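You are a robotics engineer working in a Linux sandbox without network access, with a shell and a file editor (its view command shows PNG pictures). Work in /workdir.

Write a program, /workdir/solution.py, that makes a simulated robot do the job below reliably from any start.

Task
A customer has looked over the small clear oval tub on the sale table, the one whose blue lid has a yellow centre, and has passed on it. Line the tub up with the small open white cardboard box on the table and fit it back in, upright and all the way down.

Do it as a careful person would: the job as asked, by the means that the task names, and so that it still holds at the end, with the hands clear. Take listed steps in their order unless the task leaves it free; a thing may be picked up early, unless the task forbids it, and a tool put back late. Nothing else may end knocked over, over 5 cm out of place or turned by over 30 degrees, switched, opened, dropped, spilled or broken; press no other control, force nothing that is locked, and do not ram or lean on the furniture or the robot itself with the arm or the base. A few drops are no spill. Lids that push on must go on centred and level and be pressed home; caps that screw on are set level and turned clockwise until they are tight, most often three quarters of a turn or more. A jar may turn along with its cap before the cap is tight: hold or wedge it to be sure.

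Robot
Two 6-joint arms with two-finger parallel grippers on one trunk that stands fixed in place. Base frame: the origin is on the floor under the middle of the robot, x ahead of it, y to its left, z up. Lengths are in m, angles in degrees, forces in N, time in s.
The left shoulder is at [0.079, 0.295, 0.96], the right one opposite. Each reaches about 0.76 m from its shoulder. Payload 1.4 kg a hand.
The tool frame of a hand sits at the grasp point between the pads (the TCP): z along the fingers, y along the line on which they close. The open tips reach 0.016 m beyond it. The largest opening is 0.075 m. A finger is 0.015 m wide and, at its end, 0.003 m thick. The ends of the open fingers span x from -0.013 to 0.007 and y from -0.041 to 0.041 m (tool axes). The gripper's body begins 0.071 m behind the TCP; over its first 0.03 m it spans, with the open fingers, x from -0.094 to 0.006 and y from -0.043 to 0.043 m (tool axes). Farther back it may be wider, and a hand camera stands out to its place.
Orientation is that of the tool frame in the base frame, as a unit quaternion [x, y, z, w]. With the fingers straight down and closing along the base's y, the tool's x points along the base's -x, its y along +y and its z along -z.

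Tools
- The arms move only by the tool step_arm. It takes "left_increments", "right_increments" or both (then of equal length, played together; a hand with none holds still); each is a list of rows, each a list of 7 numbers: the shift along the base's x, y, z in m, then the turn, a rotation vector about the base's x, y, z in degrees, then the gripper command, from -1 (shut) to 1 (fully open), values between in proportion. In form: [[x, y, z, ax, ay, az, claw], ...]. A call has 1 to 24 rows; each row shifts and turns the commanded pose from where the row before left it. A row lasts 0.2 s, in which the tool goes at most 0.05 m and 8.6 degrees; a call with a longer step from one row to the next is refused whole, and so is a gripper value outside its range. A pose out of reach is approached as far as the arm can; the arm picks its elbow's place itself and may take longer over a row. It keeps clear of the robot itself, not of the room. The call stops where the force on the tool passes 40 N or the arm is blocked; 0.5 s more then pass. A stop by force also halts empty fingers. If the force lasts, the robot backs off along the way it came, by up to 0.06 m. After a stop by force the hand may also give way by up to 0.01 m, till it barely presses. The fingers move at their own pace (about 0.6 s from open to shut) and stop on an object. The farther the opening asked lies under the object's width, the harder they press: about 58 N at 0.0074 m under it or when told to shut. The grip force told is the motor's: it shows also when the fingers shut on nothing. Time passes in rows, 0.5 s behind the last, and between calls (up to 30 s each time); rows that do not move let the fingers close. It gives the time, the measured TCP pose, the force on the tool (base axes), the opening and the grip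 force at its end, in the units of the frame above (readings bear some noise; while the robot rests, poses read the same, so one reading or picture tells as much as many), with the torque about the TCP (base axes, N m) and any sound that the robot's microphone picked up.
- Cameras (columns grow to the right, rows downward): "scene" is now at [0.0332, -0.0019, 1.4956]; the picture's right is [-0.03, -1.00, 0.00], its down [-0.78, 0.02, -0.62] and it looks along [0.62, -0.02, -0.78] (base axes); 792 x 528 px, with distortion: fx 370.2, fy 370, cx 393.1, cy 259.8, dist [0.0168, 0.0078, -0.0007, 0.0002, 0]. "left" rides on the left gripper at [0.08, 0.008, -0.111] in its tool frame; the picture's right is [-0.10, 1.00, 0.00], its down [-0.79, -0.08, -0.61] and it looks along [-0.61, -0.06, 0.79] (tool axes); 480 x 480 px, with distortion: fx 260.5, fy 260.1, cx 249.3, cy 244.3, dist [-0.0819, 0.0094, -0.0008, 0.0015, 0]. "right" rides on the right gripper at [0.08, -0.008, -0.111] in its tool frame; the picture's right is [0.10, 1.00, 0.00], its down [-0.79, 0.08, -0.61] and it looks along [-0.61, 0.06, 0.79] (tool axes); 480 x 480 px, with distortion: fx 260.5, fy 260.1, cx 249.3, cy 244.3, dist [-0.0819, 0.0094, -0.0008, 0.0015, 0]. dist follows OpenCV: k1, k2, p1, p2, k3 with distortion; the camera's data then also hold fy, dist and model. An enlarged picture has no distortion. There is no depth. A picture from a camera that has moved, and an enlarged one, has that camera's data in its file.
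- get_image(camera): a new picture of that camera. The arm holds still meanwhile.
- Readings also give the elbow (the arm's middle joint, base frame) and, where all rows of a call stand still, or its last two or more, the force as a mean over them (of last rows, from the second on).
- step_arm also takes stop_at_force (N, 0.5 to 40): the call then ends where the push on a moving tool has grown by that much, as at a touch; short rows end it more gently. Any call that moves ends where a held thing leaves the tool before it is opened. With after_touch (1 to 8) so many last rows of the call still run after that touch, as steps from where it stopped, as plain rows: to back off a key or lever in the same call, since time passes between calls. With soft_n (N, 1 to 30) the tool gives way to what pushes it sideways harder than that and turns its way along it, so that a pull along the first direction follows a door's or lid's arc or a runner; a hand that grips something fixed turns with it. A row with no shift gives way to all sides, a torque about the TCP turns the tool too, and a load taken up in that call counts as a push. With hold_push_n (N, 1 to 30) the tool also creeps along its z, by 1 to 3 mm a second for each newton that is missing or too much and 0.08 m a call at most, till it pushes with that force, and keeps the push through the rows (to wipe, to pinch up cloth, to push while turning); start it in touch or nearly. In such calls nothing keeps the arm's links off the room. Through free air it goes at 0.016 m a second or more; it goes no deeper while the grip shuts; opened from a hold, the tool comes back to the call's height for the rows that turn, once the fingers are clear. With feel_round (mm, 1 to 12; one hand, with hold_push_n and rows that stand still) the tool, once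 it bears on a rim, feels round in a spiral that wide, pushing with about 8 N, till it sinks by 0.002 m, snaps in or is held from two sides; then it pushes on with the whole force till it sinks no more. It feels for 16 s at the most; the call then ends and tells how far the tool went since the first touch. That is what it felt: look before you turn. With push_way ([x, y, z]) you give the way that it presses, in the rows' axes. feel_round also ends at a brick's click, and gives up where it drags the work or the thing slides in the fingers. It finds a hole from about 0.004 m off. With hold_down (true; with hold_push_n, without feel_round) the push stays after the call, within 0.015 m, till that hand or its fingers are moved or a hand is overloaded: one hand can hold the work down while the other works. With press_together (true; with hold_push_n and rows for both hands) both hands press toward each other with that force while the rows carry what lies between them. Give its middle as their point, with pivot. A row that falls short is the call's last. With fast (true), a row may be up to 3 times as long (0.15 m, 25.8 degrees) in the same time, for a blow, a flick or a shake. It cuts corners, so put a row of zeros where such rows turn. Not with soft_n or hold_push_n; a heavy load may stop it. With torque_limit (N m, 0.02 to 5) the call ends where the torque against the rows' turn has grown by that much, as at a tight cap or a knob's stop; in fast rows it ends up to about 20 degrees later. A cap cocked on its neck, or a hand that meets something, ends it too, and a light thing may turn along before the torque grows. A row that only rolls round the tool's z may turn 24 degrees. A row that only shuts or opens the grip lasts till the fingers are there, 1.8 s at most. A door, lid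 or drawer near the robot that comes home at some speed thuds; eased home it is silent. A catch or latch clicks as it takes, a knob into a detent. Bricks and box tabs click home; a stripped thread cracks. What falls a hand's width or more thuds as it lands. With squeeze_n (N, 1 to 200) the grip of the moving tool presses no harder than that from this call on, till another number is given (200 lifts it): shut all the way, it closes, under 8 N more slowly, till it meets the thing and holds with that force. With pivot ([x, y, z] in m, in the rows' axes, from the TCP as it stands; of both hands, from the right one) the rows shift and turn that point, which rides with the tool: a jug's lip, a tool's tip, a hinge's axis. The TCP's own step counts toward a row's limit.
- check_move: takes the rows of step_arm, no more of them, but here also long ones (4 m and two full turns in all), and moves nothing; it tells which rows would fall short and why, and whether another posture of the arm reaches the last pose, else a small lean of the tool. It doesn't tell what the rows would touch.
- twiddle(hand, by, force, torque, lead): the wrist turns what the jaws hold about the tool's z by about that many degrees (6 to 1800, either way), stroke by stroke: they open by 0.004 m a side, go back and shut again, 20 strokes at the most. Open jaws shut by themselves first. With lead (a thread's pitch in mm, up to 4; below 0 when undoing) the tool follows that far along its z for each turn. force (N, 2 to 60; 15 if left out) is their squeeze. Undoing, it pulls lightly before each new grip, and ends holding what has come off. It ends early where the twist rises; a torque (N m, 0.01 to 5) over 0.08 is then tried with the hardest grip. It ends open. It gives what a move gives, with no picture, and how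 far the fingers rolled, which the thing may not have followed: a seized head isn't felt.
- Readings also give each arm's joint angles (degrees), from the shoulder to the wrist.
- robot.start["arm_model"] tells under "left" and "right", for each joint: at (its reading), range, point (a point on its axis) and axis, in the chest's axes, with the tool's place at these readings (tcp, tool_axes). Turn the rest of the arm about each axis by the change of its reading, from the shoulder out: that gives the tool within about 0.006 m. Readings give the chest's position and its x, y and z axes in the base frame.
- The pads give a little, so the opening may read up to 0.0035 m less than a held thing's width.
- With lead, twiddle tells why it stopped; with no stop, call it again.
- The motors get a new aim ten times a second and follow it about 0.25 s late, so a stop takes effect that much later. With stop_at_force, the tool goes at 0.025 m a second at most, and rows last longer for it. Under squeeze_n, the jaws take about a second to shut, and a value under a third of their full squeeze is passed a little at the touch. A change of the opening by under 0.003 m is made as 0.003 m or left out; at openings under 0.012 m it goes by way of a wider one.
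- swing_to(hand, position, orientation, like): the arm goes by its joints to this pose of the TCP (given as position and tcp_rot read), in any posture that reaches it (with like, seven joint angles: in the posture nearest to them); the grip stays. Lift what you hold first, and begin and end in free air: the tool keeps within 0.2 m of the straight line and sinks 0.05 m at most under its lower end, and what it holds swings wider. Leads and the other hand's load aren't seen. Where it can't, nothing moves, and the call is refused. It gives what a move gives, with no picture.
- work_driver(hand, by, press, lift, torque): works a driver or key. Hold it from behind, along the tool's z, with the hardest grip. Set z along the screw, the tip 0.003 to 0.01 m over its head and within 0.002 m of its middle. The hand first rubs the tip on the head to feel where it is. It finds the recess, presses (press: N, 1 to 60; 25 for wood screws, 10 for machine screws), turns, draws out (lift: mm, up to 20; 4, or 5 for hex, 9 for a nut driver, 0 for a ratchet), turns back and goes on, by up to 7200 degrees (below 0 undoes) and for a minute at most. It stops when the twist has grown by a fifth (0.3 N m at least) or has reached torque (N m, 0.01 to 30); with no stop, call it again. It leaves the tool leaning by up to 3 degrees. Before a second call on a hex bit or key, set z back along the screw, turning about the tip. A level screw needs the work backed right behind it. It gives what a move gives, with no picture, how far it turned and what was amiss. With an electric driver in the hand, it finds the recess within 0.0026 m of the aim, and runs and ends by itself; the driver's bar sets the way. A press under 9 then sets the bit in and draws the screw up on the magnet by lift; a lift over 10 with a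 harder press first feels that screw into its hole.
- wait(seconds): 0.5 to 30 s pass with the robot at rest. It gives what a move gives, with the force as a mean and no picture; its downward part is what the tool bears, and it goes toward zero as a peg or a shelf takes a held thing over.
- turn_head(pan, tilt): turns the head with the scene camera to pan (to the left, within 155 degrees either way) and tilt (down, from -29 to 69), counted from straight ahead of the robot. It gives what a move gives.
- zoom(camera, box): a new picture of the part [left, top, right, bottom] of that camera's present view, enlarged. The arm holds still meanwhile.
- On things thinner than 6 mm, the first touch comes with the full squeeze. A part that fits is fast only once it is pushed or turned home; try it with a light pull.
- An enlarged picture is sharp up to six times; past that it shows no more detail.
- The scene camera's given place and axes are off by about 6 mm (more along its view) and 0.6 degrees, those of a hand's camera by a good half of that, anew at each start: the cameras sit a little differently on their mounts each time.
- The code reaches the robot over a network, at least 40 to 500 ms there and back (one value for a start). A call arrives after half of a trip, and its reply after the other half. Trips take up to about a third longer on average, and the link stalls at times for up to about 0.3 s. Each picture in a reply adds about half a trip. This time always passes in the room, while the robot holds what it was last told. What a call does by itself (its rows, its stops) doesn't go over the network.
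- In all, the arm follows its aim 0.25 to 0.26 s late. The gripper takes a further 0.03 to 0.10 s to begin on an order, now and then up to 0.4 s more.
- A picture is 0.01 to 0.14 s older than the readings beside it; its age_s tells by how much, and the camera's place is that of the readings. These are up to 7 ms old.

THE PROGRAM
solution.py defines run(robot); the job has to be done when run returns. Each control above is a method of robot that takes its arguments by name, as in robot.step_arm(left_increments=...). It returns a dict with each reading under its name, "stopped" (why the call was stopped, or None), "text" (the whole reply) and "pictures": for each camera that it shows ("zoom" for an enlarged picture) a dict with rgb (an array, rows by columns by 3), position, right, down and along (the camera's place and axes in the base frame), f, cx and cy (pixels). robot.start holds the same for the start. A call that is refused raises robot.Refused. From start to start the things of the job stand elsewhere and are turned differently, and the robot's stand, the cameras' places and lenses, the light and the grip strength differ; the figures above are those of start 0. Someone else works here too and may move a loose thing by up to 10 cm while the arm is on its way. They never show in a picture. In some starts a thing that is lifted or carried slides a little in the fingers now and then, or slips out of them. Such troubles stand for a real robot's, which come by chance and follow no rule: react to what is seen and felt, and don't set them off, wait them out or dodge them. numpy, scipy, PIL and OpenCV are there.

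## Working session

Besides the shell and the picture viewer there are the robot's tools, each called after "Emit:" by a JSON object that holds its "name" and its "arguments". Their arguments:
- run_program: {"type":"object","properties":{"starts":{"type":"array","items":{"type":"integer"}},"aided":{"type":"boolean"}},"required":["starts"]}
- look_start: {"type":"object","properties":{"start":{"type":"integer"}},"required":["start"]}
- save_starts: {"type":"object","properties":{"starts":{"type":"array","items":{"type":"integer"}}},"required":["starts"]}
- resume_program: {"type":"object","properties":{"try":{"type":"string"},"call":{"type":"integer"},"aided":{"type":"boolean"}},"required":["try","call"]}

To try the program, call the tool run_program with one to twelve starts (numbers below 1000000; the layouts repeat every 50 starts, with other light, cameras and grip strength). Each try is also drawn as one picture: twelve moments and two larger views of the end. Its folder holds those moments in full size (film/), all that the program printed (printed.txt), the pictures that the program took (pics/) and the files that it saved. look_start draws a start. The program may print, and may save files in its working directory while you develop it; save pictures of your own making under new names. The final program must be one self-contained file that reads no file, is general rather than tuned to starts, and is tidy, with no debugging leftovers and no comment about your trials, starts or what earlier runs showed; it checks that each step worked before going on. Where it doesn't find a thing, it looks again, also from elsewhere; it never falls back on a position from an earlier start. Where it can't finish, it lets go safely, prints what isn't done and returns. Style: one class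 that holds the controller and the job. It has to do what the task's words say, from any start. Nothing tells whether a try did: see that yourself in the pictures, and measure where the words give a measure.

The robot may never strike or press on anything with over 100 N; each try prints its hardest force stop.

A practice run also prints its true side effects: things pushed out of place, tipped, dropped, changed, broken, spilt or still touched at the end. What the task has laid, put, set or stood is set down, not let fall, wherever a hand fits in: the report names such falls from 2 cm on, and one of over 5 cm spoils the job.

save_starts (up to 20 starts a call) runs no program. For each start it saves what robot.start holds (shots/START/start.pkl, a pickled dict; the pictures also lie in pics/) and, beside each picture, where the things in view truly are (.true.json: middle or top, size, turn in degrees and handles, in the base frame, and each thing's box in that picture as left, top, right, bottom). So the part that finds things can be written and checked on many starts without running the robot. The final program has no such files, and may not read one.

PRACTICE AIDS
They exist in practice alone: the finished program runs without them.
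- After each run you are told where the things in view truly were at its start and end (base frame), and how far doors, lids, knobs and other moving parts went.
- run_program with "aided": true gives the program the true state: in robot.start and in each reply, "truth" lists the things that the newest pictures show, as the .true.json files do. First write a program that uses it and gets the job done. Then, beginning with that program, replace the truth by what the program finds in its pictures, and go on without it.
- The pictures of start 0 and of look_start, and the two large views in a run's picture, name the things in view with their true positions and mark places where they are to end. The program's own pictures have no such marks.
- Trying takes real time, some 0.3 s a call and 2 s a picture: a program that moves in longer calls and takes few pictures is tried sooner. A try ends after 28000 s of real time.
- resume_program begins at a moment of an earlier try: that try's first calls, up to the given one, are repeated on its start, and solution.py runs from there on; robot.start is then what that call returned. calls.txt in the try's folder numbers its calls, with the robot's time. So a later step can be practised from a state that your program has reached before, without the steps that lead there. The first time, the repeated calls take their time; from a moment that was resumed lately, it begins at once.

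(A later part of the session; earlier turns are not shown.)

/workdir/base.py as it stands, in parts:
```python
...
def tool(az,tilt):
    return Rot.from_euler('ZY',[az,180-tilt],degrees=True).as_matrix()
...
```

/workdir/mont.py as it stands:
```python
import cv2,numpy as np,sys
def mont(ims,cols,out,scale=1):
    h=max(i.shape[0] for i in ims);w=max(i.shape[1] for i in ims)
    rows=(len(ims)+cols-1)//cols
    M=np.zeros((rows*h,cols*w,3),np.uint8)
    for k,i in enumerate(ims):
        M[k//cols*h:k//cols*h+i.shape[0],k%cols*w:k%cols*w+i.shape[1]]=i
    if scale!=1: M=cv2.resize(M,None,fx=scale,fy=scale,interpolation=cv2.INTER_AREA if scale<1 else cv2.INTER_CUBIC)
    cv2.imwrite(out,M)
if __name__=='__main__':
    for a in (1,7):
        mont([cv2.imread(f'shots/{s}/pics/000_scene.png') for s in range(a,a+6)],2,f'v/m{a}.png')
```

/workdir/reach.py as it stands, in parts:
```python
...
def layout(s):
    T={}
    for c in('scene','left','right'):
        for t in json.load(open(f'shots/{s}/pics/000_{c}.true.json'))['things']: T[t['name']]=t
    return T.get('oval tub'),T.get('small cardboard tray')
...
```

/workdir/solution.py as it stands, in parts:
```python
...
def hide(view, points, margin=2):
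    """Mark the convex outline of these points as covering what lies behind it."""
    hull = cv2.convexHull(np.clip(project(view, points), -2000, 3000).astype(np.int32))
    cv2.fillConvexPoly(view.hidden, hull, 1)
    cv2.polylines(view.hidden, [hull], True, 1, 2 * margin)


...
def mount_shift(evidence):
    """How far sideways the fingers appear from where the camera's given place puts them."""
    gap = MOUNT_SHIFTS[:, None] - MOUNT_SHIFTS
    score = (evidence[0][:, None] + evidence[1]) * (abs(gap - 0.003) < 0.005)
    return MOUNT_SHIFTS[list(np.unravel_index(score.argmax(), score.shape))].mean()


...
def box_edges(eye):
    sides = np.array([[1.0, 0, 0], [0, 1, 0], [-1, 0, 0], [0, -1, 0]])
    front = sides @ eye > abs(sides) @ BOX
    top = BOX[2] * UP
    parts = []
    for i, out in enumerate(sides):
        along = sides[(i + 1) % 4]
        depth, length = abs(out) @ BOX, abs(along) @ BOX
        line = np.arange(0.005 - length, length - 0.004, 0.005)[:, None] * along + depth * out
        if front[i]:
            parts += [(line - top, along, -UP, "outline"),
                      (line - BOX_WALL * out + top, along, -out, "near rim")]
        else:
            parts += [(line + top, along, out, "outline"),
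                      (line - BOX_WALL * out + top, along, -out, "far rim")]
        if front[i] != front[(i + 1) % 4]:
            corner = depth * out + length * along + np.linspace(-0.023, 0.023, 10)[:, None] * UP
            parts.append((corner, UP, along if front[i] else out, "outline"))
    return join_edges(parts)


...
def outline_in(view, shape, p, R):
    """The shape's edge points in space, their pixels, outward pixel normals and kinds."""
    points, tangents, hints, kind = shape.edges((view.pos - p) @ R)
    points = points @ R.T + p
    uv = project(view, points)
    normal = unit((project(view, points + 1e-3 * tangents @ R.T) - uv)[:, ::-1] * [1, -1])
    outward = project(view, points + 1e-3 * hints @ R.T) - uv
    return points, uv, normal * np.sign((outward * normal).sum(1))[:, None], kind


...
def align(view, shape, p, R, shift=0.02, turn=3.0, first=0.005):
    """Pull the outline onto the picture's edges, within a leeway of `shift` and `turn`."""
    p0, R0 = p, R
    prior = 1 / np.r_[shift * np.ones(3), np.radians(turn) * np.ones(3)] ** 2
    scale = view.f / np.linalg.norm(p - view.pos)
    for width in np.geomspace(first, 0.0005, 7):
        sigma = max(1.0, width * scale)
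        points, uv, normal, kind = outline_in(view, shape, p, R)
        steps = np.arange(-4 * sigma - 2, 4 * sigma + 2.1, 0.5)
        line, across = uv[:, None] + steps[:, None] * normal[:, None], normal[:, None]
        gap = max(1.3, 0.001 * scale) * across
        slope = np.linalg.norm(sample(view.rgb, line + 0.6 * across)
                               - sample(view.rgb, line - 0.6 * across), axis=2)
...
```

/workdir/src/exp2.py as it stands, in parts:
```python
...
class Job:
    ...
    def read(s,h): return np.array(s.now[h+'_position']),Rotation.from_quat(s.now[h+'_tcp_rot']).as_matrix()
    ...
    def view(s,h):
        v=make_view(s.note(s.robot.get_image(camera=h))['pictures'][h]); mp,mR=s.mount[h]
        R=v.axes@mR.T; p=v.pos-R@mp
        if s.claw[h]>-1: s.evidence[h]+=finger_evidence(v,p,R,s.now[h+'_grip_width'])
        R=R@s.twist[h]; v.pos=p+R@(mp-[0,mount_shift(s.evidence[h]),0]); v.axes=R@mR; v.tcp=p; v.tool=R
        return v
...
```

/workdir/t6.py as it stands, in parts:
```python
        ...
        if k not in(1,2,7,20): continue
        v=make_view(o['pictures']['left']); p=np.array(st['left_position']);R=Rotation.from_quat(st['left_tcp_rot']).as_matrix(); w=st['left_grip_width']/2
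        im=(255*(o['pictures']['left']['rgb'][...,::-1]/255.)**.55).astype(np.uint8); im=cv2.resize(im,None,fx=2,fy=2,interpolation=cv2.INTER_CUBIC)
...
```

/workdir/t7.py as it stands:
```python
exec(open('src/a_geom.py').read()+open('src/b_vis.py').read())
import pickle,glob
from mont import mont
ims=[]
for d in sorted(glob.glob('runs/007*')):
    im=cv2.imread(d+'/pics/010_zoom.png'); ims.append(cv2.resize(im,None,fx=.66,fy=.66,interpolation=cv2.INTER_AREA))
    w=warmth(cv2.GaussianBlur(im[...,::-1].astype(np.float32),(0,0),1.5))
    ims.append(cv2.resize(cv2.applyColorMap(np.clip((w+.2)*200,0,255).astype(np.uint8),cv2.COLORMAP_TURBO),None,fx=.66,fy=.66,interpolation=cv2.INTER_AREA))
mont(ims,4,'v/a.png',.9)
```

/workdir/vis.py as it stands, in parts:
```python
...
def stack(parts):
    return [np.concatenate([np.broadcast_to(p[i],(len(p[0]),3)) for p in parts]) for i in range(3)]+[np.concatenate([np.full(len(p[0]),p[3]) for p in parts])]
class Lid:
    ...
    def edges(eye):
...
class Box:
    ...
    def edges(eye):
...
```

View /workdir/v/a.png

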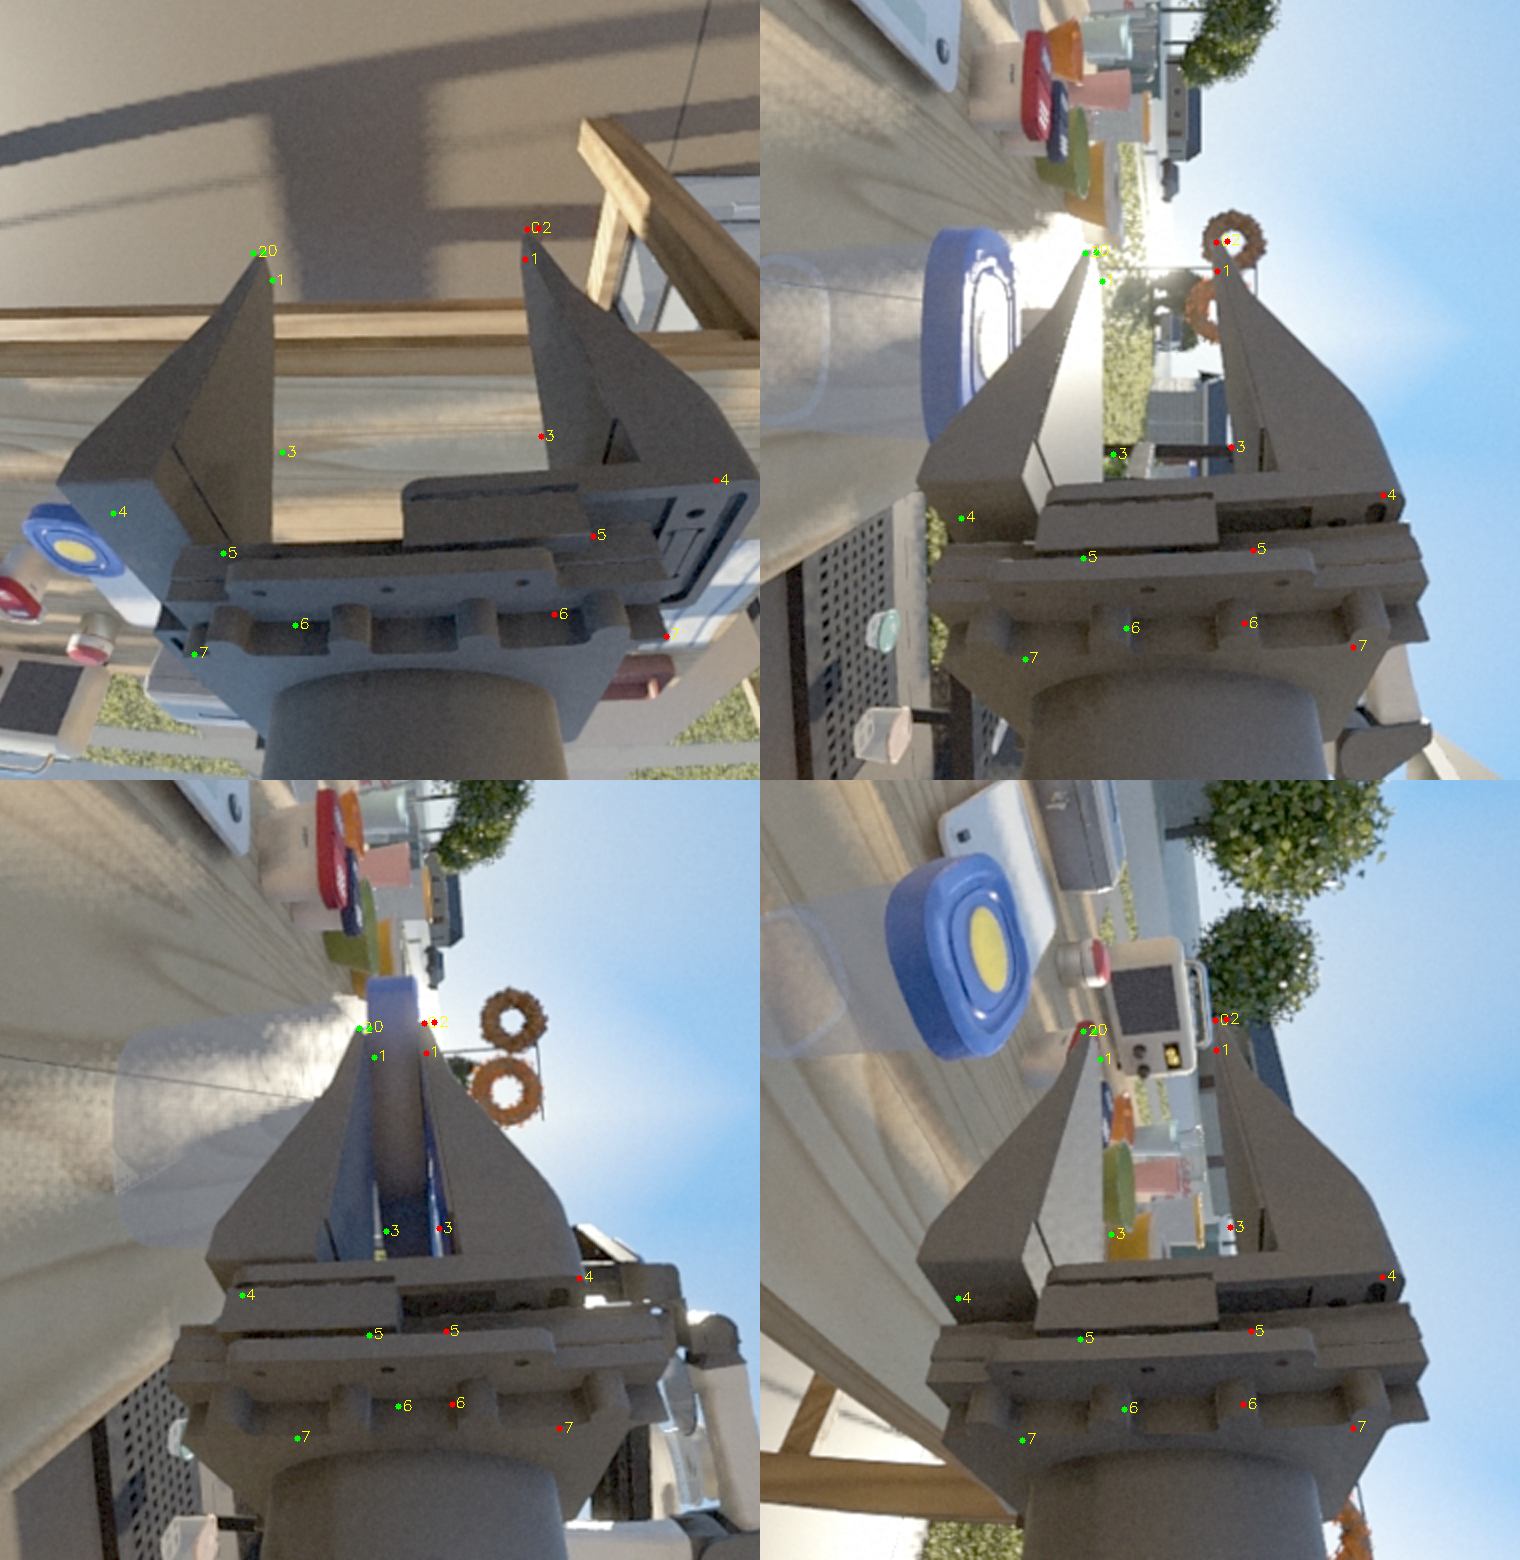

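```bash
cd /workdir; sed -i "s#d+'/pics/010_zoom.png'#sorted(glob.glob(d+'/pics/*zoom.png'))[-1]#" t7.py; python t7.py
```

```text
(no output)
```

View /workdir/v/a.png

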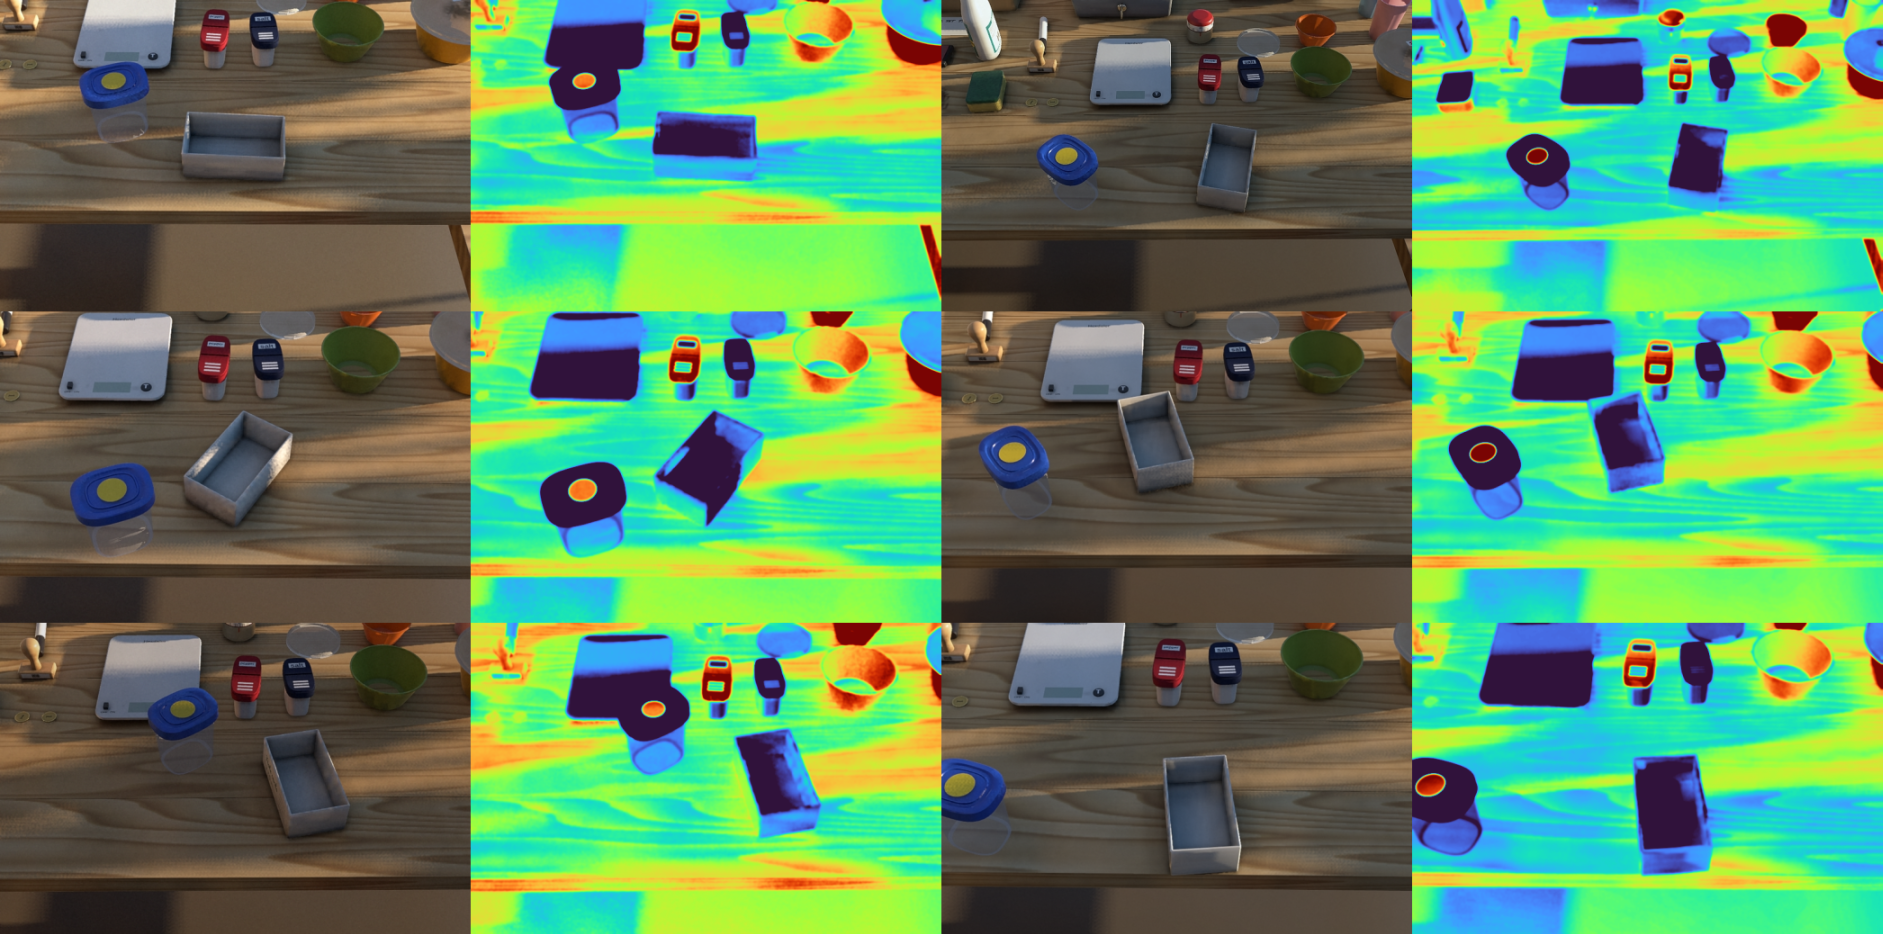

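```bash
cd /workdir; mkdir -p old; cp -r src old/src1; cat > src/a_geom.py <<'E'
"""Fit the clear oval tub, upright and lined up, into the small white cardboard box.

The lid is wider than the open fingers, so the hand lies on its side and pinches the lid's
overhanging rim from above and below, which it can do from any direction. The scene camera
finds the things; the working hand's own camera measures them, which also takes out the
difference between the hand's read and true pose.
"""
from itertools import product
from types import SimpleNamespace

import cv2
import numpy as np
from scipy.spatial.transform import Rotation

UP = np.array([0.0, 0.0, 1.0])
HANDS = {"left": 1, "right": -1}

# The things, in metres. Sizes are half-lengths along the long, short and upright axes.
# The tub's frame lies in the middle of its lid, the box's in the middle of the box.
TABLE_Z = 0.80
LID = np.array([0.0495, 0.038, 0.008])
LID_DISC = 0.0176
LID_RISE = 0.096
TUB_TOP, TUB_FOOT = (0.044, 0.034), (0.0415, 0.0315)
BOX = np.array([0.075, 0.0425, 0.0275])
BOX_WALL, BOX_FLOOR = 0.003, 0.004

# The gripper, in its tool frame. A finger's y counts outward from its pad.
FINGER_EDGE = np.array([[-0.004, 0.0, 0.015], [-0.042, 0.0, -0.018]])
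FINGER = np.array([[0.007, 0, 0.017], [0.007, 0.004, 0.017], [-0.004, 0, 0.016],
                   [-0.01, 0.021, -0.027], [-0.01, 0.031, -0.048], [-0.015, 0, -0.06],
                   [-0.08, 0, -0.052], [-0.08, 0.031, -0.06]])
PALM = np.array([[x, y, z] for x, z in ((-0.01, -0.06), (-0.094, -0.06), (-0.01, -0.1), (-0.094, -0.1))
                 for y in (-0.047, 0.047)])
WRIST = np.array(list(product((-0.012, -0.076), (-0.03, 0.03), (-0.1, -0.26))))
MOUNT_SHIFTS = np.arange(-0.012, 0.012, 0.0002)


# ---------------------------------------------------------------- geometry

def unit(a):
    return a / (np.linalg.norm(a, axis=-1, keepdims=True) + 1e-12)


def ramp(x, zero, one):
    return np.clip((x - zero) / (one - zero), 0, 1)


def wrap(angle, period=180):
    return (angle + period / 2) % period - period / 2


def frame(place=(0, 0, 0), axes=np.eye(3)):
    pose = np.eye(4)
    pose[:3, :3], pose[:3, 3] = axes, place
    return pose


def about_z(angle):
    c, s = np.cos(np.radians(angle)), np.sin(np.radians(angle))
    return np.array([[c, -s, 0], [s, c, 0], [0, 0, 1]])


def where(pose):
    return pose[:3, 3]


def yaw_of(pose):
    return np.degrees(np.arctan2(pose[1, 0], pose[0, 0]))


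def lean_of(pose):
    return np.degrees(np.arccos(np.clip(pose[2, 2], -1, 1)))


def within(pose, points):
    """Points given in a frame, in that frame's parent."""
    return points @ pose[:3, :3].T + pose[:3, 3]


def stepped(pose, shift, turn=(0, 0, 0)):
    """The pose shifted, and turned by a rotation vector in degrees, along the base's axes."""
    return frame(where(pose) + shift, Rotation.from_rotvec(turn, degrees=True).as_matrix() @ pose[:3, :3])


def step_between(a, b):
    return where(b) - where(a), Rotation.from_matrix(b[:3, :3] @ a[:3, :3].T).as_rotvec(degrees=True)


def between(a, b, share):
    shift, turn = step_between(a, b)
    return stepped(a, share * shift, share * turn)


def oval(a, b, power=2.9, n=64):
    """Points, tangents and outward normals of a rounded oval."""
    t = np.linspace(0, 2 * np.pi, n, endpoint=False)
    r = (abs(np.cos(t)) ** power + abs(np.sin(t)) ** power) ** (-1 / power)
    ring = np.c_[a * r * np.cos(t), b * r * np.sin(t), 0 * t]
    tangent = unit(np.roll(ring, -1, 0) - np.roll(ring, 1, 0))
    return ring, tangent, np.cross(tangent, UP)


def reach_slack(hand, pose):
    """How far a pose lies inside the arm's reach, in m; a joint's degree counts 2 mm."""
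    upper, fore, wrist = 0.264, 0.2522, 0.0706
    x, y, z = pose[:3, :3].T
    d = where(pose) - 0.1665 * z - 0.0439 * x - [0.06, 0.3 * HANDS[hand], 0.96]
    ahead = unit(d * [1, 1, 0])
    pitch = np.arctan2(-z[2], z @ ahead)
    r, h = d @ ahead - 0.02 - wrist * np.cos(pitch), d[2] + wrist * np.sin(pitch)
    span = np.hypot(r, h)
    if span >= upper + fore or span < 0.05:
        return min(upper + fore - span, span - 0.05)
    rise = np.arctan2(h, r) + np.arccos((upper**2 + span**2 - fore**2) / (2 * upper * span))
    elbow = np.arccos((span**2 - upper**2 - fore**2) / (2 * upper * fore)) + 0.24
    swivel = np.cos(pitch) * UP + np.sin(pitch) * ahead
    joints = np.degrees([elbow, pitch + rise - elbow, np.arcsin(z[1] * ahead[0] - z[0] * ahead[1]),
                         np.arctan2(y @ swivel, -x @ swivel)])
    return min(upper + fore - span, 0.002 * ([175, 88, 88, 118] - abs(joints)).min())


# The way the fingers' long slanted edges face, in the tool frame.
EDGE_FACING = unit(np.cross([0, 1, 0], FINGER_EDGE[1] - FINGER_EDGE[0]))


def rim_grip(roll, bearing):
    """The tool's pose in the tub's frame, with the lower finger's edge against the wall.

    `roll` (1 or -1) tells which finger is the upper one; the edge faces along `bearing`.
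    """
    facing = about_z(bearing)[:, 0]
    axes = (np.array([facing, roll * UP, np.cross(facing, roll * UP)]).T
            @ np.array([EDGE_FACING, [0, 1, 0], np.cross(EDGE_FACING, [0, 1, 0])]))
    wall = oval(*TUB_TOP, n=360)[0]
    return frame(wall[np.argmin(wall @ facing)] - axes @ (0.6 * FINGER_EDGE[0] + 0.4 * FINGER_EDGE[1]), axes)


def backed(tool, back, up=0.0):
    """The tool drawn back from the rim and raised."""
    return stepped(tool, up * UP - back * tool[:3, :3] @ EDGE_FACING)


def hand_parts(opening):
    """Corner points of the two fingers, the palm and the wrist, in the tool frame."""
    return [(FINGER + [0, opening / 2, 0]) * [1, side, 1] for side in (1, -1)] + [PALM, WRIST]


E
cat > src/b_vis.py <<'E'
# ---------------------------------------------------------------- pictures

def make_view(picture):
    f = picture["f"]
    axes = np.array([picture["right"], picture["down"], picture["along"]]).T
    return SimpleNamespace(
        pose=frame(picture["position"], Rotation.from_matrix(axes).as_matrix()),
        f=f, dist=np.array(picture.get("dist", np.zeros(5)), float),
        K=np.array([[f, 0, picture["cx"]], [0, picture.get("fy", f), picture["cy"]], [0, 0, 1]]),
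        rgb=cv2.GaussianBlur(picture["rgb"].astype(np.float32), (0, 0), 0.8),
        size=np.array(picture["rgb"].shape[1::-1]),
        hidden=np.zeros(picture["rgb"].shape[:2], np.float32))


def project(view, points):
    d = (points - where(view.pose)) @ view.pose[:3, :3]
    z = np.maximum(d[..., 2], 1e-3)
    x, y = d[..., 0] / z, d[..., 1] / z
    k1, k2, p1, p2, _ = view.dist
    r = np.minimum(x * x + y * y, 3)
    gain = 1 + k1 * r + k2 * r * r
    xy = np.stack([x * gain + 2 * p1 * x * y + p2 * (r + 2 * x * x),
                   y * gain + 2 * p2 * x * y + p1 * (r + 2 * y * y)], -1)
    return xy * np.diag(view.K)[:2] + view.K[:2, 2]


def ray(view, uv):
    xy = cv2.undistortPoints(np.array(uv, float).reshape(1, 1, 2), view.K, view.dist)[0, 0]
    return unit(view.pose[:3, :3] @ [*xy, 1])


def at_height(view, pose, z):
    """The pose slid along the line of sight to a known height."""
    sight = where(pose) - where(view.pose)
    return stepped(pose, sight * (z - pose[2, 3]) / sight[2])


def sample(image, uv):
    grid = uv.reshape(-1, uv.shape[-2], 2).astype(np.float32)
    out = cv2.remap(image, grid, None, cv2.INTER_LINEAR, borderMode=cv2.BORDER_REPLICATE)
    return out.reshape(uv.shape[:-1] + image.shape[2:])


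def shows(view, uv):
    return (uv > 2).all(-1) & (uv < view.size - 3).all(-1) & (sample(view.hidden, uv) < 0.5)


def hide(view, points, margin=2):
    """Mark the convex outline of these points as covering what lies behind it."""
    hull = cv2.convexHull(np.clip(project(view, points), -2000, 3000).astype(np.int32))
    cv2.fillConvexPoly(view.hidden, hull, 1)
    cv2.polylines(view.hidden, [hull], True, 1, 2 * margin)


def blueness(c):
    return np.log((c[..., 2] + 6) / (c[..., :2].max(-1) + 6))


def yellowness(c):
    return np.log((c[..., :2].min(-1) + 6) / (c[..., 2] + 6))


def warmth(c):
    return np.log((c[..., 0] + 6) / (c[..., 2] + 6))


def lightness(c):
    return np.log(c.sum(-1) + 18)


def finger_evidence(view, tool, opening):
    """Edge strength along both fingers' slanted edges for each sideways mount shift."""
    line = np.linspace(*FINGER_EDGE, 24)[5:]
    rows = []
    for side in (1, -1):
        points = line + (side * opening / 2 + MOUNT_SHIFTS)[:, None, None] * [0, 1, 0]
        a, b = (lightness(sample(view.rgb, project(view, within(tool, points + [0, d, 0]))))
                for d in (-0.0005, 0.0005))
        rows.append(abs(np.clip(a - b, -0.3, 0.3).mean(1)))
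    return np.array(rows)


def mount_shift(evidence):
    """How far sideways the fingers appear from where the camera's given place puts them."""
    gap = MOUNT_SHIFTS[:, None] - MOUNT_SHIFTS
    score = (evidence[0][:, None] + evidence[1]) * (abs(gap - 0.003) < 0.005)
    return MOUNT_SHIFTS[list(np.unravel_index(score.argmax(), score.shape))].mean()


# ---------------------------------------------------------------- searching the table

CELL = 0.004
GROUND = np.stack(np.meshgrid(np.arange(0.3, 0.95, CELL), np.arange(-0.6, 0.6, CELL)), -1)
PATCH = np.stack(np.meshgrid(*[np.arange(-26, 27) * CELL] * 2), -1)


def from_above(view, z):
    """The picture's colours laid out on the level z, and where the picture has any."""
    uv = project(view, np.dstack([GROUND, np.full(GROUND.shape[:2], z)]))
    return sample(view.rgb, uv), shows(view, uv)


def mean_over(values, patch):
    return cv2.filter2D(values.astype(np.float32), -1, (patch / patch.sum()).astype(np.float32))


def peaks(score, least, count):
    """The cells of the highest hills of a score map, at least 6 cm apart."""
    score, found = score.copy(), []
    while len(found) < count and score.max() > least:
        found.append(np.unravel_index(score.argmax(), score.shape))
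        score[np.linalg.norm(GROUND - GROUND[found[-1]], axis=-1) < 0.06] = 0
    return found


def lid_guesses(view):
    """Places where a yellow spot lies in a blue ring."""
    colours, seen = from_above(view, TABLE_Z + LID_RISE + LID[2])
    radius = np.linalg.norm(PATCH, axis=-1)
    spot = mean_over(ramp(yellowness(colours), 0.1, 0.5) * seen, radius < 0.013)
    ring = mean_over(ramp(blueness(colours), 0.15, 0.4) * seen, abs(radius - 0.028) < 0.006)
    return [frame([*GROUND[cell], TABLE_Z + LID_RISE]) for cell in peaks(spot * ring, 0.4, 2)]


def box_guesses(view):
    """Poses where a grey rectangle of the box's size lies on the warm wood."""
    colours, seen = from_above(view, TABLE_Z + 2 * BOX[2])
    grey = ramp(warmth(colours), 0.35, 0.12) * seen
    yaws, scores = range(0, 180, 10), []
    for yaw in yaws:
        beyond = (abs(PATCH @ about_z(yaw)[:2, :2]) - BOX[:2]).max(-1)
        scores.append(mean_over(grey, beyond < 0) - mean_over(grey, abs(beyond - 0.009) < 0.006))
    best = np.argmax(scores, 0)
    return [frame([*GROUND[cell], TABLE_Z + BOX[2]], about_z(yaws[best[cell]]))
            for cell in peaks(np.max(scores, 0), 0.25, 4)]


# ---------------------------------------------------------------- outline models
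# A shape gives its edges as seen from an eye in its own frame (points, tangents, outward
# hints, kinds) and rates how well the colours inside and outside an edge suit its kind.

def join_edges(parts):
    columns = [np.concatenate([np.broadcast_to(part[i], part[0].shape) for part in parts])
               for i in range(3)]
    return (*columns, np.concatenate([np.full(len(part[0]), part[3]) for part in parts]))


def lid_edges(eye):
    ring, tangent, normal = oval(*LID[:2])
    facing = (normal * unit((eye - ring) * [1, 1, 0])).sum(1)
    near = facing > 0.1
    top = facing < -0.1 if eye[2] > LID[2] else near
    parts = [(ring[near] - LID[2] * UP, tangent[near], -UP, "outline"),
             (ring[top] + LID[2] * UP, tangent[top], UP, "outline")]
    for i in np.nonzero(facing * np.roll(facing, -1) < 0)[0]:
        j = (i + 1) % len(ring)
        point = ring[i] + (ring[j] - ring[i]) * facing[i] / (facing[i] - facing[j])
        parts.append((point + np.linspace(-0.006, 0.006, 7)[:, None] * UP, UP, normal[i], "side"))
    if unit(eye)[2] > 0.2:
        ring, tangent, normal = oval(LID_DISC, LID_DISC, 2, 24)
        parts.append((ring + LID[2] * UP, tangent, normal, "disc"))
    return join_edges(parts)


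def lid_match(inner, outer, kind):
    outline = ramp(blueness(inner) - blueness(outer), 0.05, 0.3) * ramp(blueness(inner), 0.05, 0.25)
    disc = ramp(yellowness(inner) - yellowness(outer), 0.1, 0.5) * ramp(yellowness(inner), -0.1, 0.1)
    glossy = 0.6 * ramp(np.linalg.norm(np.log((inner + 10) / (outer + 10)), axis=-1), 0.1, 0.5)
    return np.where(kind == "disc", disc, np.maximum(outline, glossy * (kind == "side")))


def box_edges(eye):
    sides = np.array([[1.0, 0, 0], [0, 1, 0], [-1, 0, 0], [0, -1, 0]])
    front = sides @ eye > abs(sides) @ BOX
    top = BOX[2] * UP
    parts = []
    for i, out in enumerate(sides):
        along = sides[(i + 1) % 4]
        depth, length = abs(out) @ BOX, abs(along) @ BOX
        line = np.arange(0.005 - length, length - 0.004, 0.005)[:, None] * along + depth * out
        if front[i]:
            parts += [(line - top, along, -UP, "outline"),
                      (line - BOX_WALL * out + top, along, -out, "near rim")]
        else:
            parts += [(line + top, along, out, "outline"),
                      (line - BOX_WALL * out + top, along, -out, "far rim")]
        if front[i] != front[(i + 1) % 4]:
            corner = depth * out + length * along + np.linspace(-0.023, 0.023, 10)[:, None] * UP
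            parts.append((corner, UP, along if front[i] else out, "outline"))
    return join_edges(parts)


def box_match(inner, outer, kind):
    outline = ramp(warmth(outer) - warmth(inner), 0.03, 0.25) * ramp(warmth(inner), 0.6, 0.4)
    rim = (ramp(lightness(inner) - lightness(outer), 0.02, 0.2)
           * ramp(np.maximum(warmth(inner), warmth(outer)), 0.5, 0.3))
    return np.where(kind == "outline", outline, rim * np.where(kind == "near rim", 1, 0.6))


LID_SHAPE = SimpleNamespace(edges=lid_edges, match=lid_match)
BOX_SHAPE = SimpleNamespace(edges=box_edges, match=box_match)


def outline_in(view, shape, pose):
    """The shape's edge points in space, their pixels, outward pixel normals and kinds."""
    points, tangents, hints, kind = shape.edges(where(np.linalg.inv(pose) @ view.pose))
    uv = project(view, within(pose, points))
    normal = unit((project(view, within(pose, points + 1e-3 * tangents)) - uv)[:, ::-1] * [1, -1])
    outward = project(view, within(pose, points + 1e-3 * hints)) - uv
    return within(pose, points), uv, normal * np.sign((outward * normal).sum(1))[:, None], kind


def seek(view, shape, pose, span):
    """Slide and scale the outline over the picture; gives the pose that suits it best."""
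    _, uv, normal, kind = outline_in(view, shape, pose)
    distance = np.linalg.norm(where(pose) - where(view.pose))
    scale, middle = view.f / distance, project(view, where(pose))
    gap = max(2.0, 0.003 * scale) * normal
    steps = np.arange(-span, span, 0.002) * scale
    shifts = np.stack(np.meshgrid(steps, steps), -1).reshape(-1, 1, 2)
    found = []
    for nearer in (-0.018, 0, 0.018):
        at = middle + (uv - middle) * distance / (distance - nearer) + shifts
        seen = shows(view, at)
        match = shape.match(sample(view.rgb, at - gap), sample(view.rgb, at + gap), kind)
        score = (match * seen).sum(1) / (seen.sum(1) + 0.25 * len(uv))
        found.append((score.max(), nearer, *(middle + shifts[score.argmax(), 0])))
    _, nearer, *pixel = max(found)
    return frame(where(view.pose) + ray(view, pixel) * (distance - nearer), pose[:3, :3])


def align(view, shape, start, shift=0.02, turn=3.0, first=0.005):
    """Pull the outline onto the picture's edges, within a leeway of `shift` and `turn`.

    Gives the pose and the share of the visible outline that found an edge.
    """
    pose = start
    prior = 1 / np.r_[shift * np.ones(3), np.radians(turn) * np.ones(3)] ** 2
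    scale = view.f / np.linalg.norm(where(pose) - where(view.pose))
    for width in np.geomspace(first, 0.0005, 7):
        sigma = max(1.0, width * scale)
        points, uv, normal, kind = outline_in(view, shape, pose)
        steps = np.arange(-4 * sigma - 2, 4 * sigma + 2.1, 0.5)
        line, across = uv[:, None] + steps[:, None] * normal[:, None], normal[:, None]
        gap = max(1.3, 0.001 * scale) * across
        slope = np.linalg.norm(sample(view.rgb, line + 0.6 * across)
                               - sample(view.rgb, line - 0.6 * across), axis=2)
        crest = (slope >= np.roll(slope, 1, 1)) & (slope >= np.roll(slope, -1, 1))
        match = shape.match(sample(view.rgb, line - gap), sample(view.rgb, line + gap), kind[:, None])
        match = match * crest * ramp(slope, 1, 8) * shows(view, line)
        seen = shows(view, uv)
        motions = [*np.eye(3), *(np.cross(axis, points - where(pose)) for axis in np.eye(3))]
        J = np.stack([((project(view, points + 1e-4 * m) - uv) * normal).sum(1) / 1e-4
                      for m in motions], 1)
        moved, turned = step_between(start, pose)
        drift, x = np.r_[moved, np.radians(turned)], np.zeros(6)
        for _ in range(6):
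            pull = match * np.exp(-0.5 * ((steps - (J @ x)[:, None]) / sigma) ** 2)
            mass = pull.sum(1)
            weight = seen * mass / (mass + 0.2) / (2 * sigma**2)
            x = np.linalg.solve(J.T @ (J * weight[:, None]) + np.diag(prior),
                                J.T @ (weight * (pull @ steps) / (mass + 1e-9)) - prior * drift)
        pose = stepped(pose, x[:3], np.degrees(x[3:]))
    return pose, (seen * np.minimum(mass / 0.5, 1)).sum() / max(seen.sum(), 0.4 * len(seen))


def best_fit(view, shape, starts, **leeway):
    return max((align(view, shape, start, **leeway) for start in starts), key=lambda fit: fit[1])


E
cat > dev.py <<'E'
exec(open('/workdir/src/a_geom.py').read()+open('/workdir/src/b_vis.py').read())
import pickle,glob,json,time,sys
from mont import mont
from reach import layout
np.set_printoptions(suppress=True,linewidth=200,precision=3)
def draw(v,items,scale=2,gamma=.7):
    im=(255*(np.clip(v.rgb[...,::-1],0,255)/255.)**gamma).astype(np.uint8); im=cv2.resize(im,None,fx=scale,fy=scale,interpolation=cv2.INTER_CUBIC)
    for sh,T,col in items:
        _,uv,n,k=outline_in(v,sh,T); ok=shows(v,uv)
        for u,o in zip(uv,ok):
            if o: cv2.circle(im,tuple(np.round((u+.5)*scale-.5).astype(int)),1,col,-1)
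    return im
E
cat > t8.py <<'E'
from dev import *
print(EDGE_FACING, rim_grip(1,0))
for d in sorted(glob.glob('runs/007*')):
    s=int(d.split('start')[1]); tub,box=layout(s); L=pickle.load(open(d+'/log.pkl','rb'))
    sc=[o['pictures']['scene'] for n,o in L[1:] if 'scene' in o.get('pictures',{})][-1]
    zs=[o['pictures']['zoom'] for n,o in L if 'zoom' in o.get('pictures',{})]
    v=make_view(sc); z=make_view(zs[-1]); t=time.time()
    print(s,'tub',tub['centre'],wrap(tub['yaw']),'box',box['centre'],wrap(box['yaw']+90),z.f)
    for g in lid_guesses(v):
        T,sc=best_fit(z,LID_SHAPE,[g@frame(axes=about_z(a)) for a in range(0,180,30)],shift=[.02,.02,.004],turn=[.7,.7,20]); print('  lid',where(g),where(T),wrap(yaw_of(T)).round(1),lean_of(T).round(1),round(sc,2))
    for g in box_guesses(v):
        T,sc=best_fit(z,BOX_SHAPE,[stepped(g,[dx,0,0],[0,0,a]) for a in(-6,0,6) for dx in(0,.012)],shift=[.02,.02,.004],turn=[.7,.7,10]); print('  box',where(g),wrap(yaw_of(g)).round(),where(T),wrap(yaw_of(T)).round(1),round(sc,2))
    print(time.time()-t)
E
python t8.py
```

```text
[-0.656  0.     0.755] [[-0.656  0.     0.755 -0.058]
 [ 0.755  0.     0.656  0.013]
 [ 0.     1.     0.     0.   ]
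 [ 0.     0.     0.     1.   ]]
0 tub [0.662, 0.168, 0.85] -70.0 box [0.6, -0.012, 0.827] 87.0 970.4
  lid [0.68  0.176 0.896] [0.672 0.174 0.904] -71.1 0.6 1.0
  box [ 0.852 -0.6    0.828] 0.0 [ 0.852 -0.6    0.828] -6.0 0.0
  box [0.392 0.596 0.828] 0.0 [0.392 0.596 0.828] -6.0 0.0
  box [ 0.912 -0.38   0.828] 0.0 [ 0.931 -0.384  0.828] -16.6 0.08
  box [ 0.588 -0.04   0.828] 0.0 [ 0.583 -0.038  0.827] -2.5 0.37
0.6957840919494629
10 tub [0.527, 0.172, 0.85] 50.0 box [0.565, -0.101, 0.827] -13.0 794.0
  lid [0.532 0.176 0.896] [0.526 0.172 0.9  ] 50.8 0.1 1.0
  box [0.356 0.128 0.828] -90.0 [0.359 0.129 0.827] -88.6 0.2
  box [0.856 0.556 0.828] -90.0 [0.862 0.544 0.826] -84.2 0.31
  box [0.528 0.428 0.828] -90.0 [0.509 0.435 0.826] 89.2 0.15
  box [ 0.856 -0.484  0.828] -10.0 [ 0.867 -0.484  0.829] 10.2 0.17
0.644120454788208
17 tub [0.493, 0.139, 0.85] -70.0 box [0.593, -0.019, 0.827] -33.0 1030.7
  lid [0.496 0.148 0.896] [0.491 0.146 0.9  ] -70.4 0.2 1.0
  box [0.364 0.564 0.828] -90.0 [0.364 0.564 0.828] 84.0 0.0
  box [ 0.784 -0.6    0.828] 0.0 [ 0.784 -0.6    0.828] -6.0 0.0
  box [ 0.84  -0.376  0.828] 0.0 [ 0.855 -0.399  0.829] 0.1 0.22
  box [0.936 0.52  0.828] 0.0 [0.936 0.52  0.828] -6.0 0.0
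0.6956784725189209
23 tub [0.548, 0.213, 0.85] 37.0 box [0.639, 0.025, 0.827] 14.0 978.2
  lid [0.56  0.22  0.896] [0.552 0.215 0.903] 37.3 0.1 0.98
  box [0.364 0.148 0.828] -90.0 [0.366 0.146 0.826] -89.0 0.28
  box [ 0.856 -0.432  0.828] 0.0 [ 0.848 -0.439  0.827] 8.1 0.06
  box [0.932 0.468 0.828] 0.0 [0.932 0.464 0.827] -5.4 0.0
  box [0.856 0.176 0.828] 0.0 [0.845 0.171 0.829] -0.3 0.31
0.6893899440765381
4 tub [0.669, 0.065, 0.85] -54.0 box [0.594, -0.11, 0.827] 11.0 1019.9
  lid [0.664 0.068 0.896] [0.672 0.07  0.886] -54.0 0.8 1.0
  box [ 0.596 -0.1    0.828] 10.0 [ 0.604 -0.105  0.813] 11.4 0.8
  box [0.948 0.58  0.828] -90.0 [0.948 0.58  0.828] 84.0 0.0
  box [ 0.536 -0.112  0.828] 10.0 [ 0.559 -0.113  0.818] 10.9 0.45
  box [ 0.844 -0.42   0.828] -10.0 [ 0.851 -0.456  0.828] 9.3 0.25
0.7078390121459961
7 tub [0.508, 0.266, 0.85] 71.0 box [0.526, -0.023, 0.827] 5.0 1072.7
  lid [0.524 0.26  0.896] [0.518 0.255 0.902] 71.4 0.3 1.0
  box [0.368 0.16  0.828] -90.0 [0.37  0.161 0.827] -89.8 0.35
  box [0.932 0.496 0.828] 0.0 [0.932 0.496 0.828] -6.0 0.0
  box [0.724 0.596 0.828] -90.0 [0.724 0.596 0.828] 84.0 0.0
  box [ 0.852 -0.4    0.828] 0.0 [ 0.83  -0.389  0.826] -17.4 0.1
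0.7207822799682617
```

```bash
cd /workdir; cat > t9.py <<'E'
from dev import *
ims=[]
for d in sorted(glob.glob('runs/007*')):
    L=pickle.load(open(d+'/log.pkl','rb'))
    sc=[o['pictures']['scene'] for n,o in L[1:] if 'scene' in o.get('pictures',{})][-1]
    v=make_view(sc); c,seen=from_above(v,.855)
    f=lambda a:cv2.resize(np.ascontiguousarray(a.swapaxes(0,1)[::-1,::-1]),None,fx=1.5,fy=1.5)
    ims+=[f(c[...,::-1].astype(np.uint8)),f(cv2.applyColorMap(np.clip((warmth(c)+.2)*200,0,255).astype(np.uint8),cv2.COLORMAP_TURBO))]
mont(ims,4,'v/a.png')
E
python t9.py
```

```text
(no output)
```

View /workdir/v/a.png

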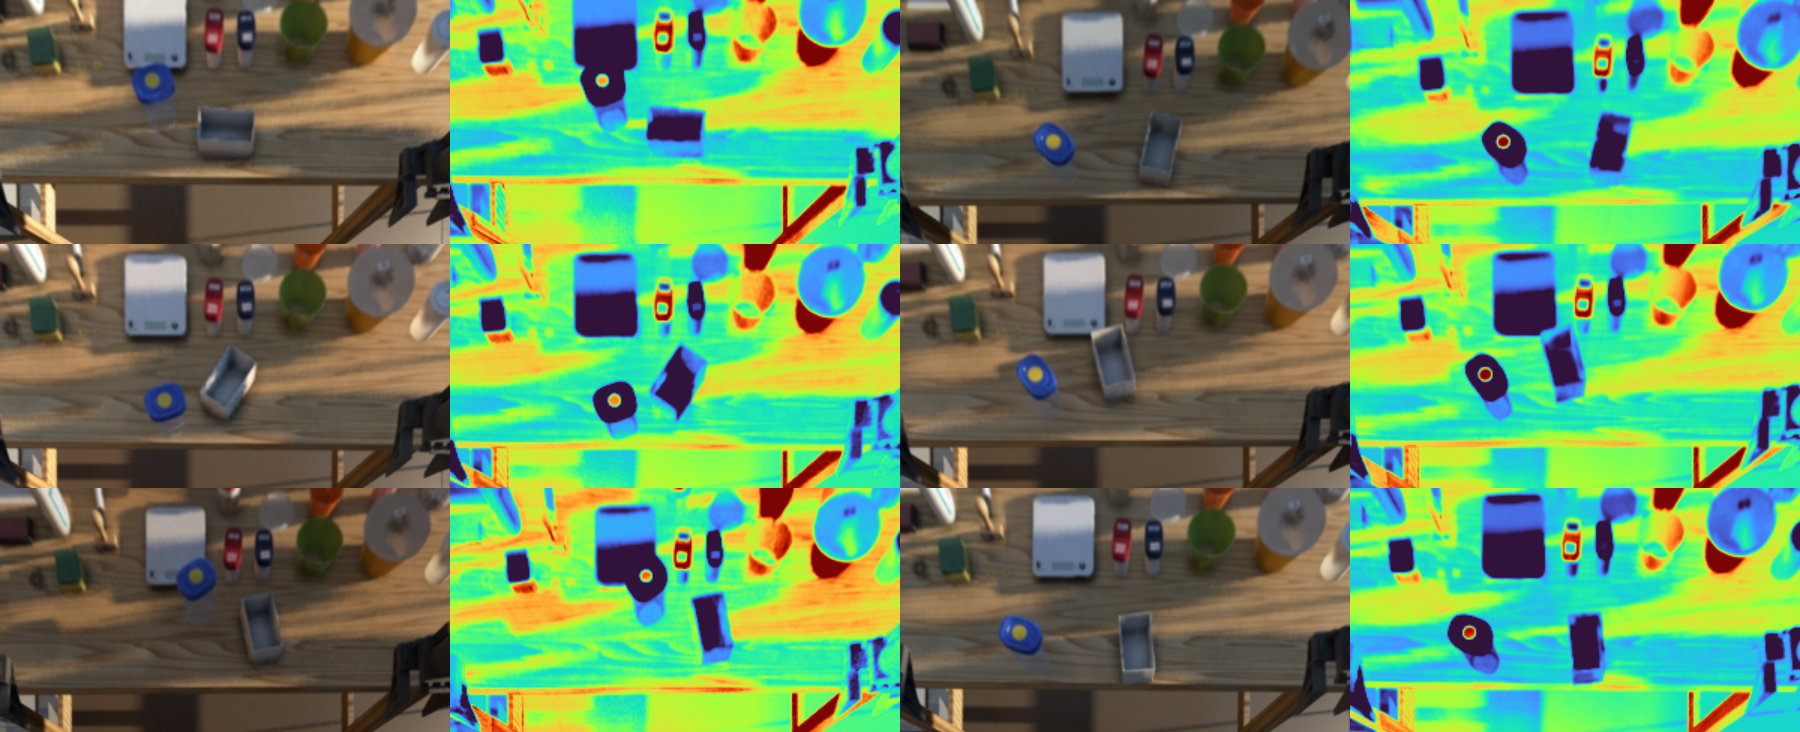

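```bash
cd /workdir; cat > t9.py <<'E'
from dev import *
for s in range(30):
    tub,box=layout(s)
    if box is None: continue
    d=glob.glob(f'runs/007_start{s}')
    if d: sc=[o['pictures']['scene'] for n,o in pickle.load(open(d[0]+'/log.pkl','rb'))[1:] if 'scene' in o.get('pictures',{})][-1]
    else: sc=pickle.load(open(f'shots/{s}/start.pkl','rb'))['pictures']['scene']
    v=make_view(sc); c,seen=from_above(v,.855); w=warmth(c)
    beyond=(abs((GROUND-box['centre'][:2])@about_z(box['yaw']+90)[:2,:2])-BOX[:2]).max(-1)
    print(s,bool(d),'median',np.median(w[seen]).round(2),'in',np.percentile(w[beyond<-.01],[10,50,90]).round(2),'out',np.percentile(w[abs(beyond-.03)<.015],[10,50,90]).round(2),c[beyond<-.01].mean(0).round())
E
python t9.py
```

```text
0 True median 0.34 in [-0.33 -0.24 -0.02] out [0.14 0.26 0.51] [59. 64. 74.]
1 False median 0.13 in [-0.47 -0.29  0.24] out [0.02 0.16 0.49] [38. 42. 48.]
2 False median 0.18 in [-0.32 -0.25 -0.06] out [-0.08  0.14  0.28] [66. 74. 85.]
3 False median 0.04 in [-0.43 -0.29  0.03] out [-0.19  0.2   0.31] [76. 85. 98.]
4 True median 0.37 in [-0.28 -0.21  0.09] out [0.22 0.33 0.54] [53. 54. 61.]
5 False median 0.24 in [-0.04  0.17  0.27] out [0.04 0.17 0.28] [46. 43. 40.]
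6 False median 0.08 in [-0.34 -0.23  0.03] out [-0.13  0.15  0.27] [61. 68. 78.]
7 True median 0.23 in [-0.38 -0.3  -0.12] out [0.14 0.24 0.47] [66. 75. 88.]
8 False median 0.25 in [-0.33 -0.11  0.22] out [-0.08  0.17  0.39] [44. 47. 52.]
9 False median 0.21 in [-0.37 -0.21 -0.04] out [-0.09  0.23  0.43] [56. 59. 70.]
10 True median 0.26 in [-0.36 -0.3  -0.11] out [0.13 0.22 0.43] [53. 61. 72.]
11 False median 0.23 in [-0.31 -0.03  0.26] out [0.04 0.19 0.28] [40. 39. 41.]
12 False median 0.27 in [-0.36 -0.09  0.26] out [-0.19  0.24  0.31] [67. 70. 74.]
13 False median 0.02 in [-0.33 -0.27  0.  ] out [-0.14  0.04  0.27] [78. 85. 99.]
14 False median 0.2 in [-0.25  0.12  0.28] out [-0.    0.21  0.31] [51. 51. 53.]
15 False median 0.26 in [-0.26 -0.13  0.29] out [0.01 0.24 0.32] [52. 53. 56.]
16 False median 0.26 in [-0.05  0.08  0.19] out [-0.05  0.25  0.43] [42. 40. 39.]
17 True median 0.32 in [-0.4  -0.29 -0.03] out [0.18 0.28 0.51] [64. 71. 82.]
19 False median 0.21 in [-0.01  0.14  0.23] out [-0.19  0.11  0.24] [37. 34. 32.]
20 False median 0.24 in [-0.24  0.01  0.23] out [0.   0.24 0.34] [43. 42. 44.]
21 False median 0.19 in [-0.44 -0.29 -0.04] out [-0.04  0.16  0.26] [47. 53. 63.]
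22 False median 0.21 in [-0.3  -0.22  0.13] out [-0.13  0.26  0.36] [54. 57. 65.]
23 True median 0.31 in [-0.3  -0.22 -0.08] out [-0.24  0.28  0.46] [65. 71. 82.]
24 False median 0.31 in [-0.27 -0.17 -0.12] out [-0.08  0.29  0.35] [55. 59. 67.]
25 False median 0.25 in [-0.21 -0.03  0.18] out [-0.11  0.24  0.39] [52. 51. 56.]
26 False median 0.21 in [-0.36 -0.18  0.05] out [-0.11  0.29  0.55] [46. 48. 54.]
27 False median 0.1 in [-0.4  -0.31 -0.17] out [-0.24  0.18  0.36] [ 95. 110. 130.]
28 False median 0.28 in [-0.3  -0.06  0.33] out [0.03 0.26 0.37] [37. 37. 39.]
29 False median 0.12 in [-0.06  0.05  0.12] out [-0.14  0.11  0.28] [27. 27. 26.]
```

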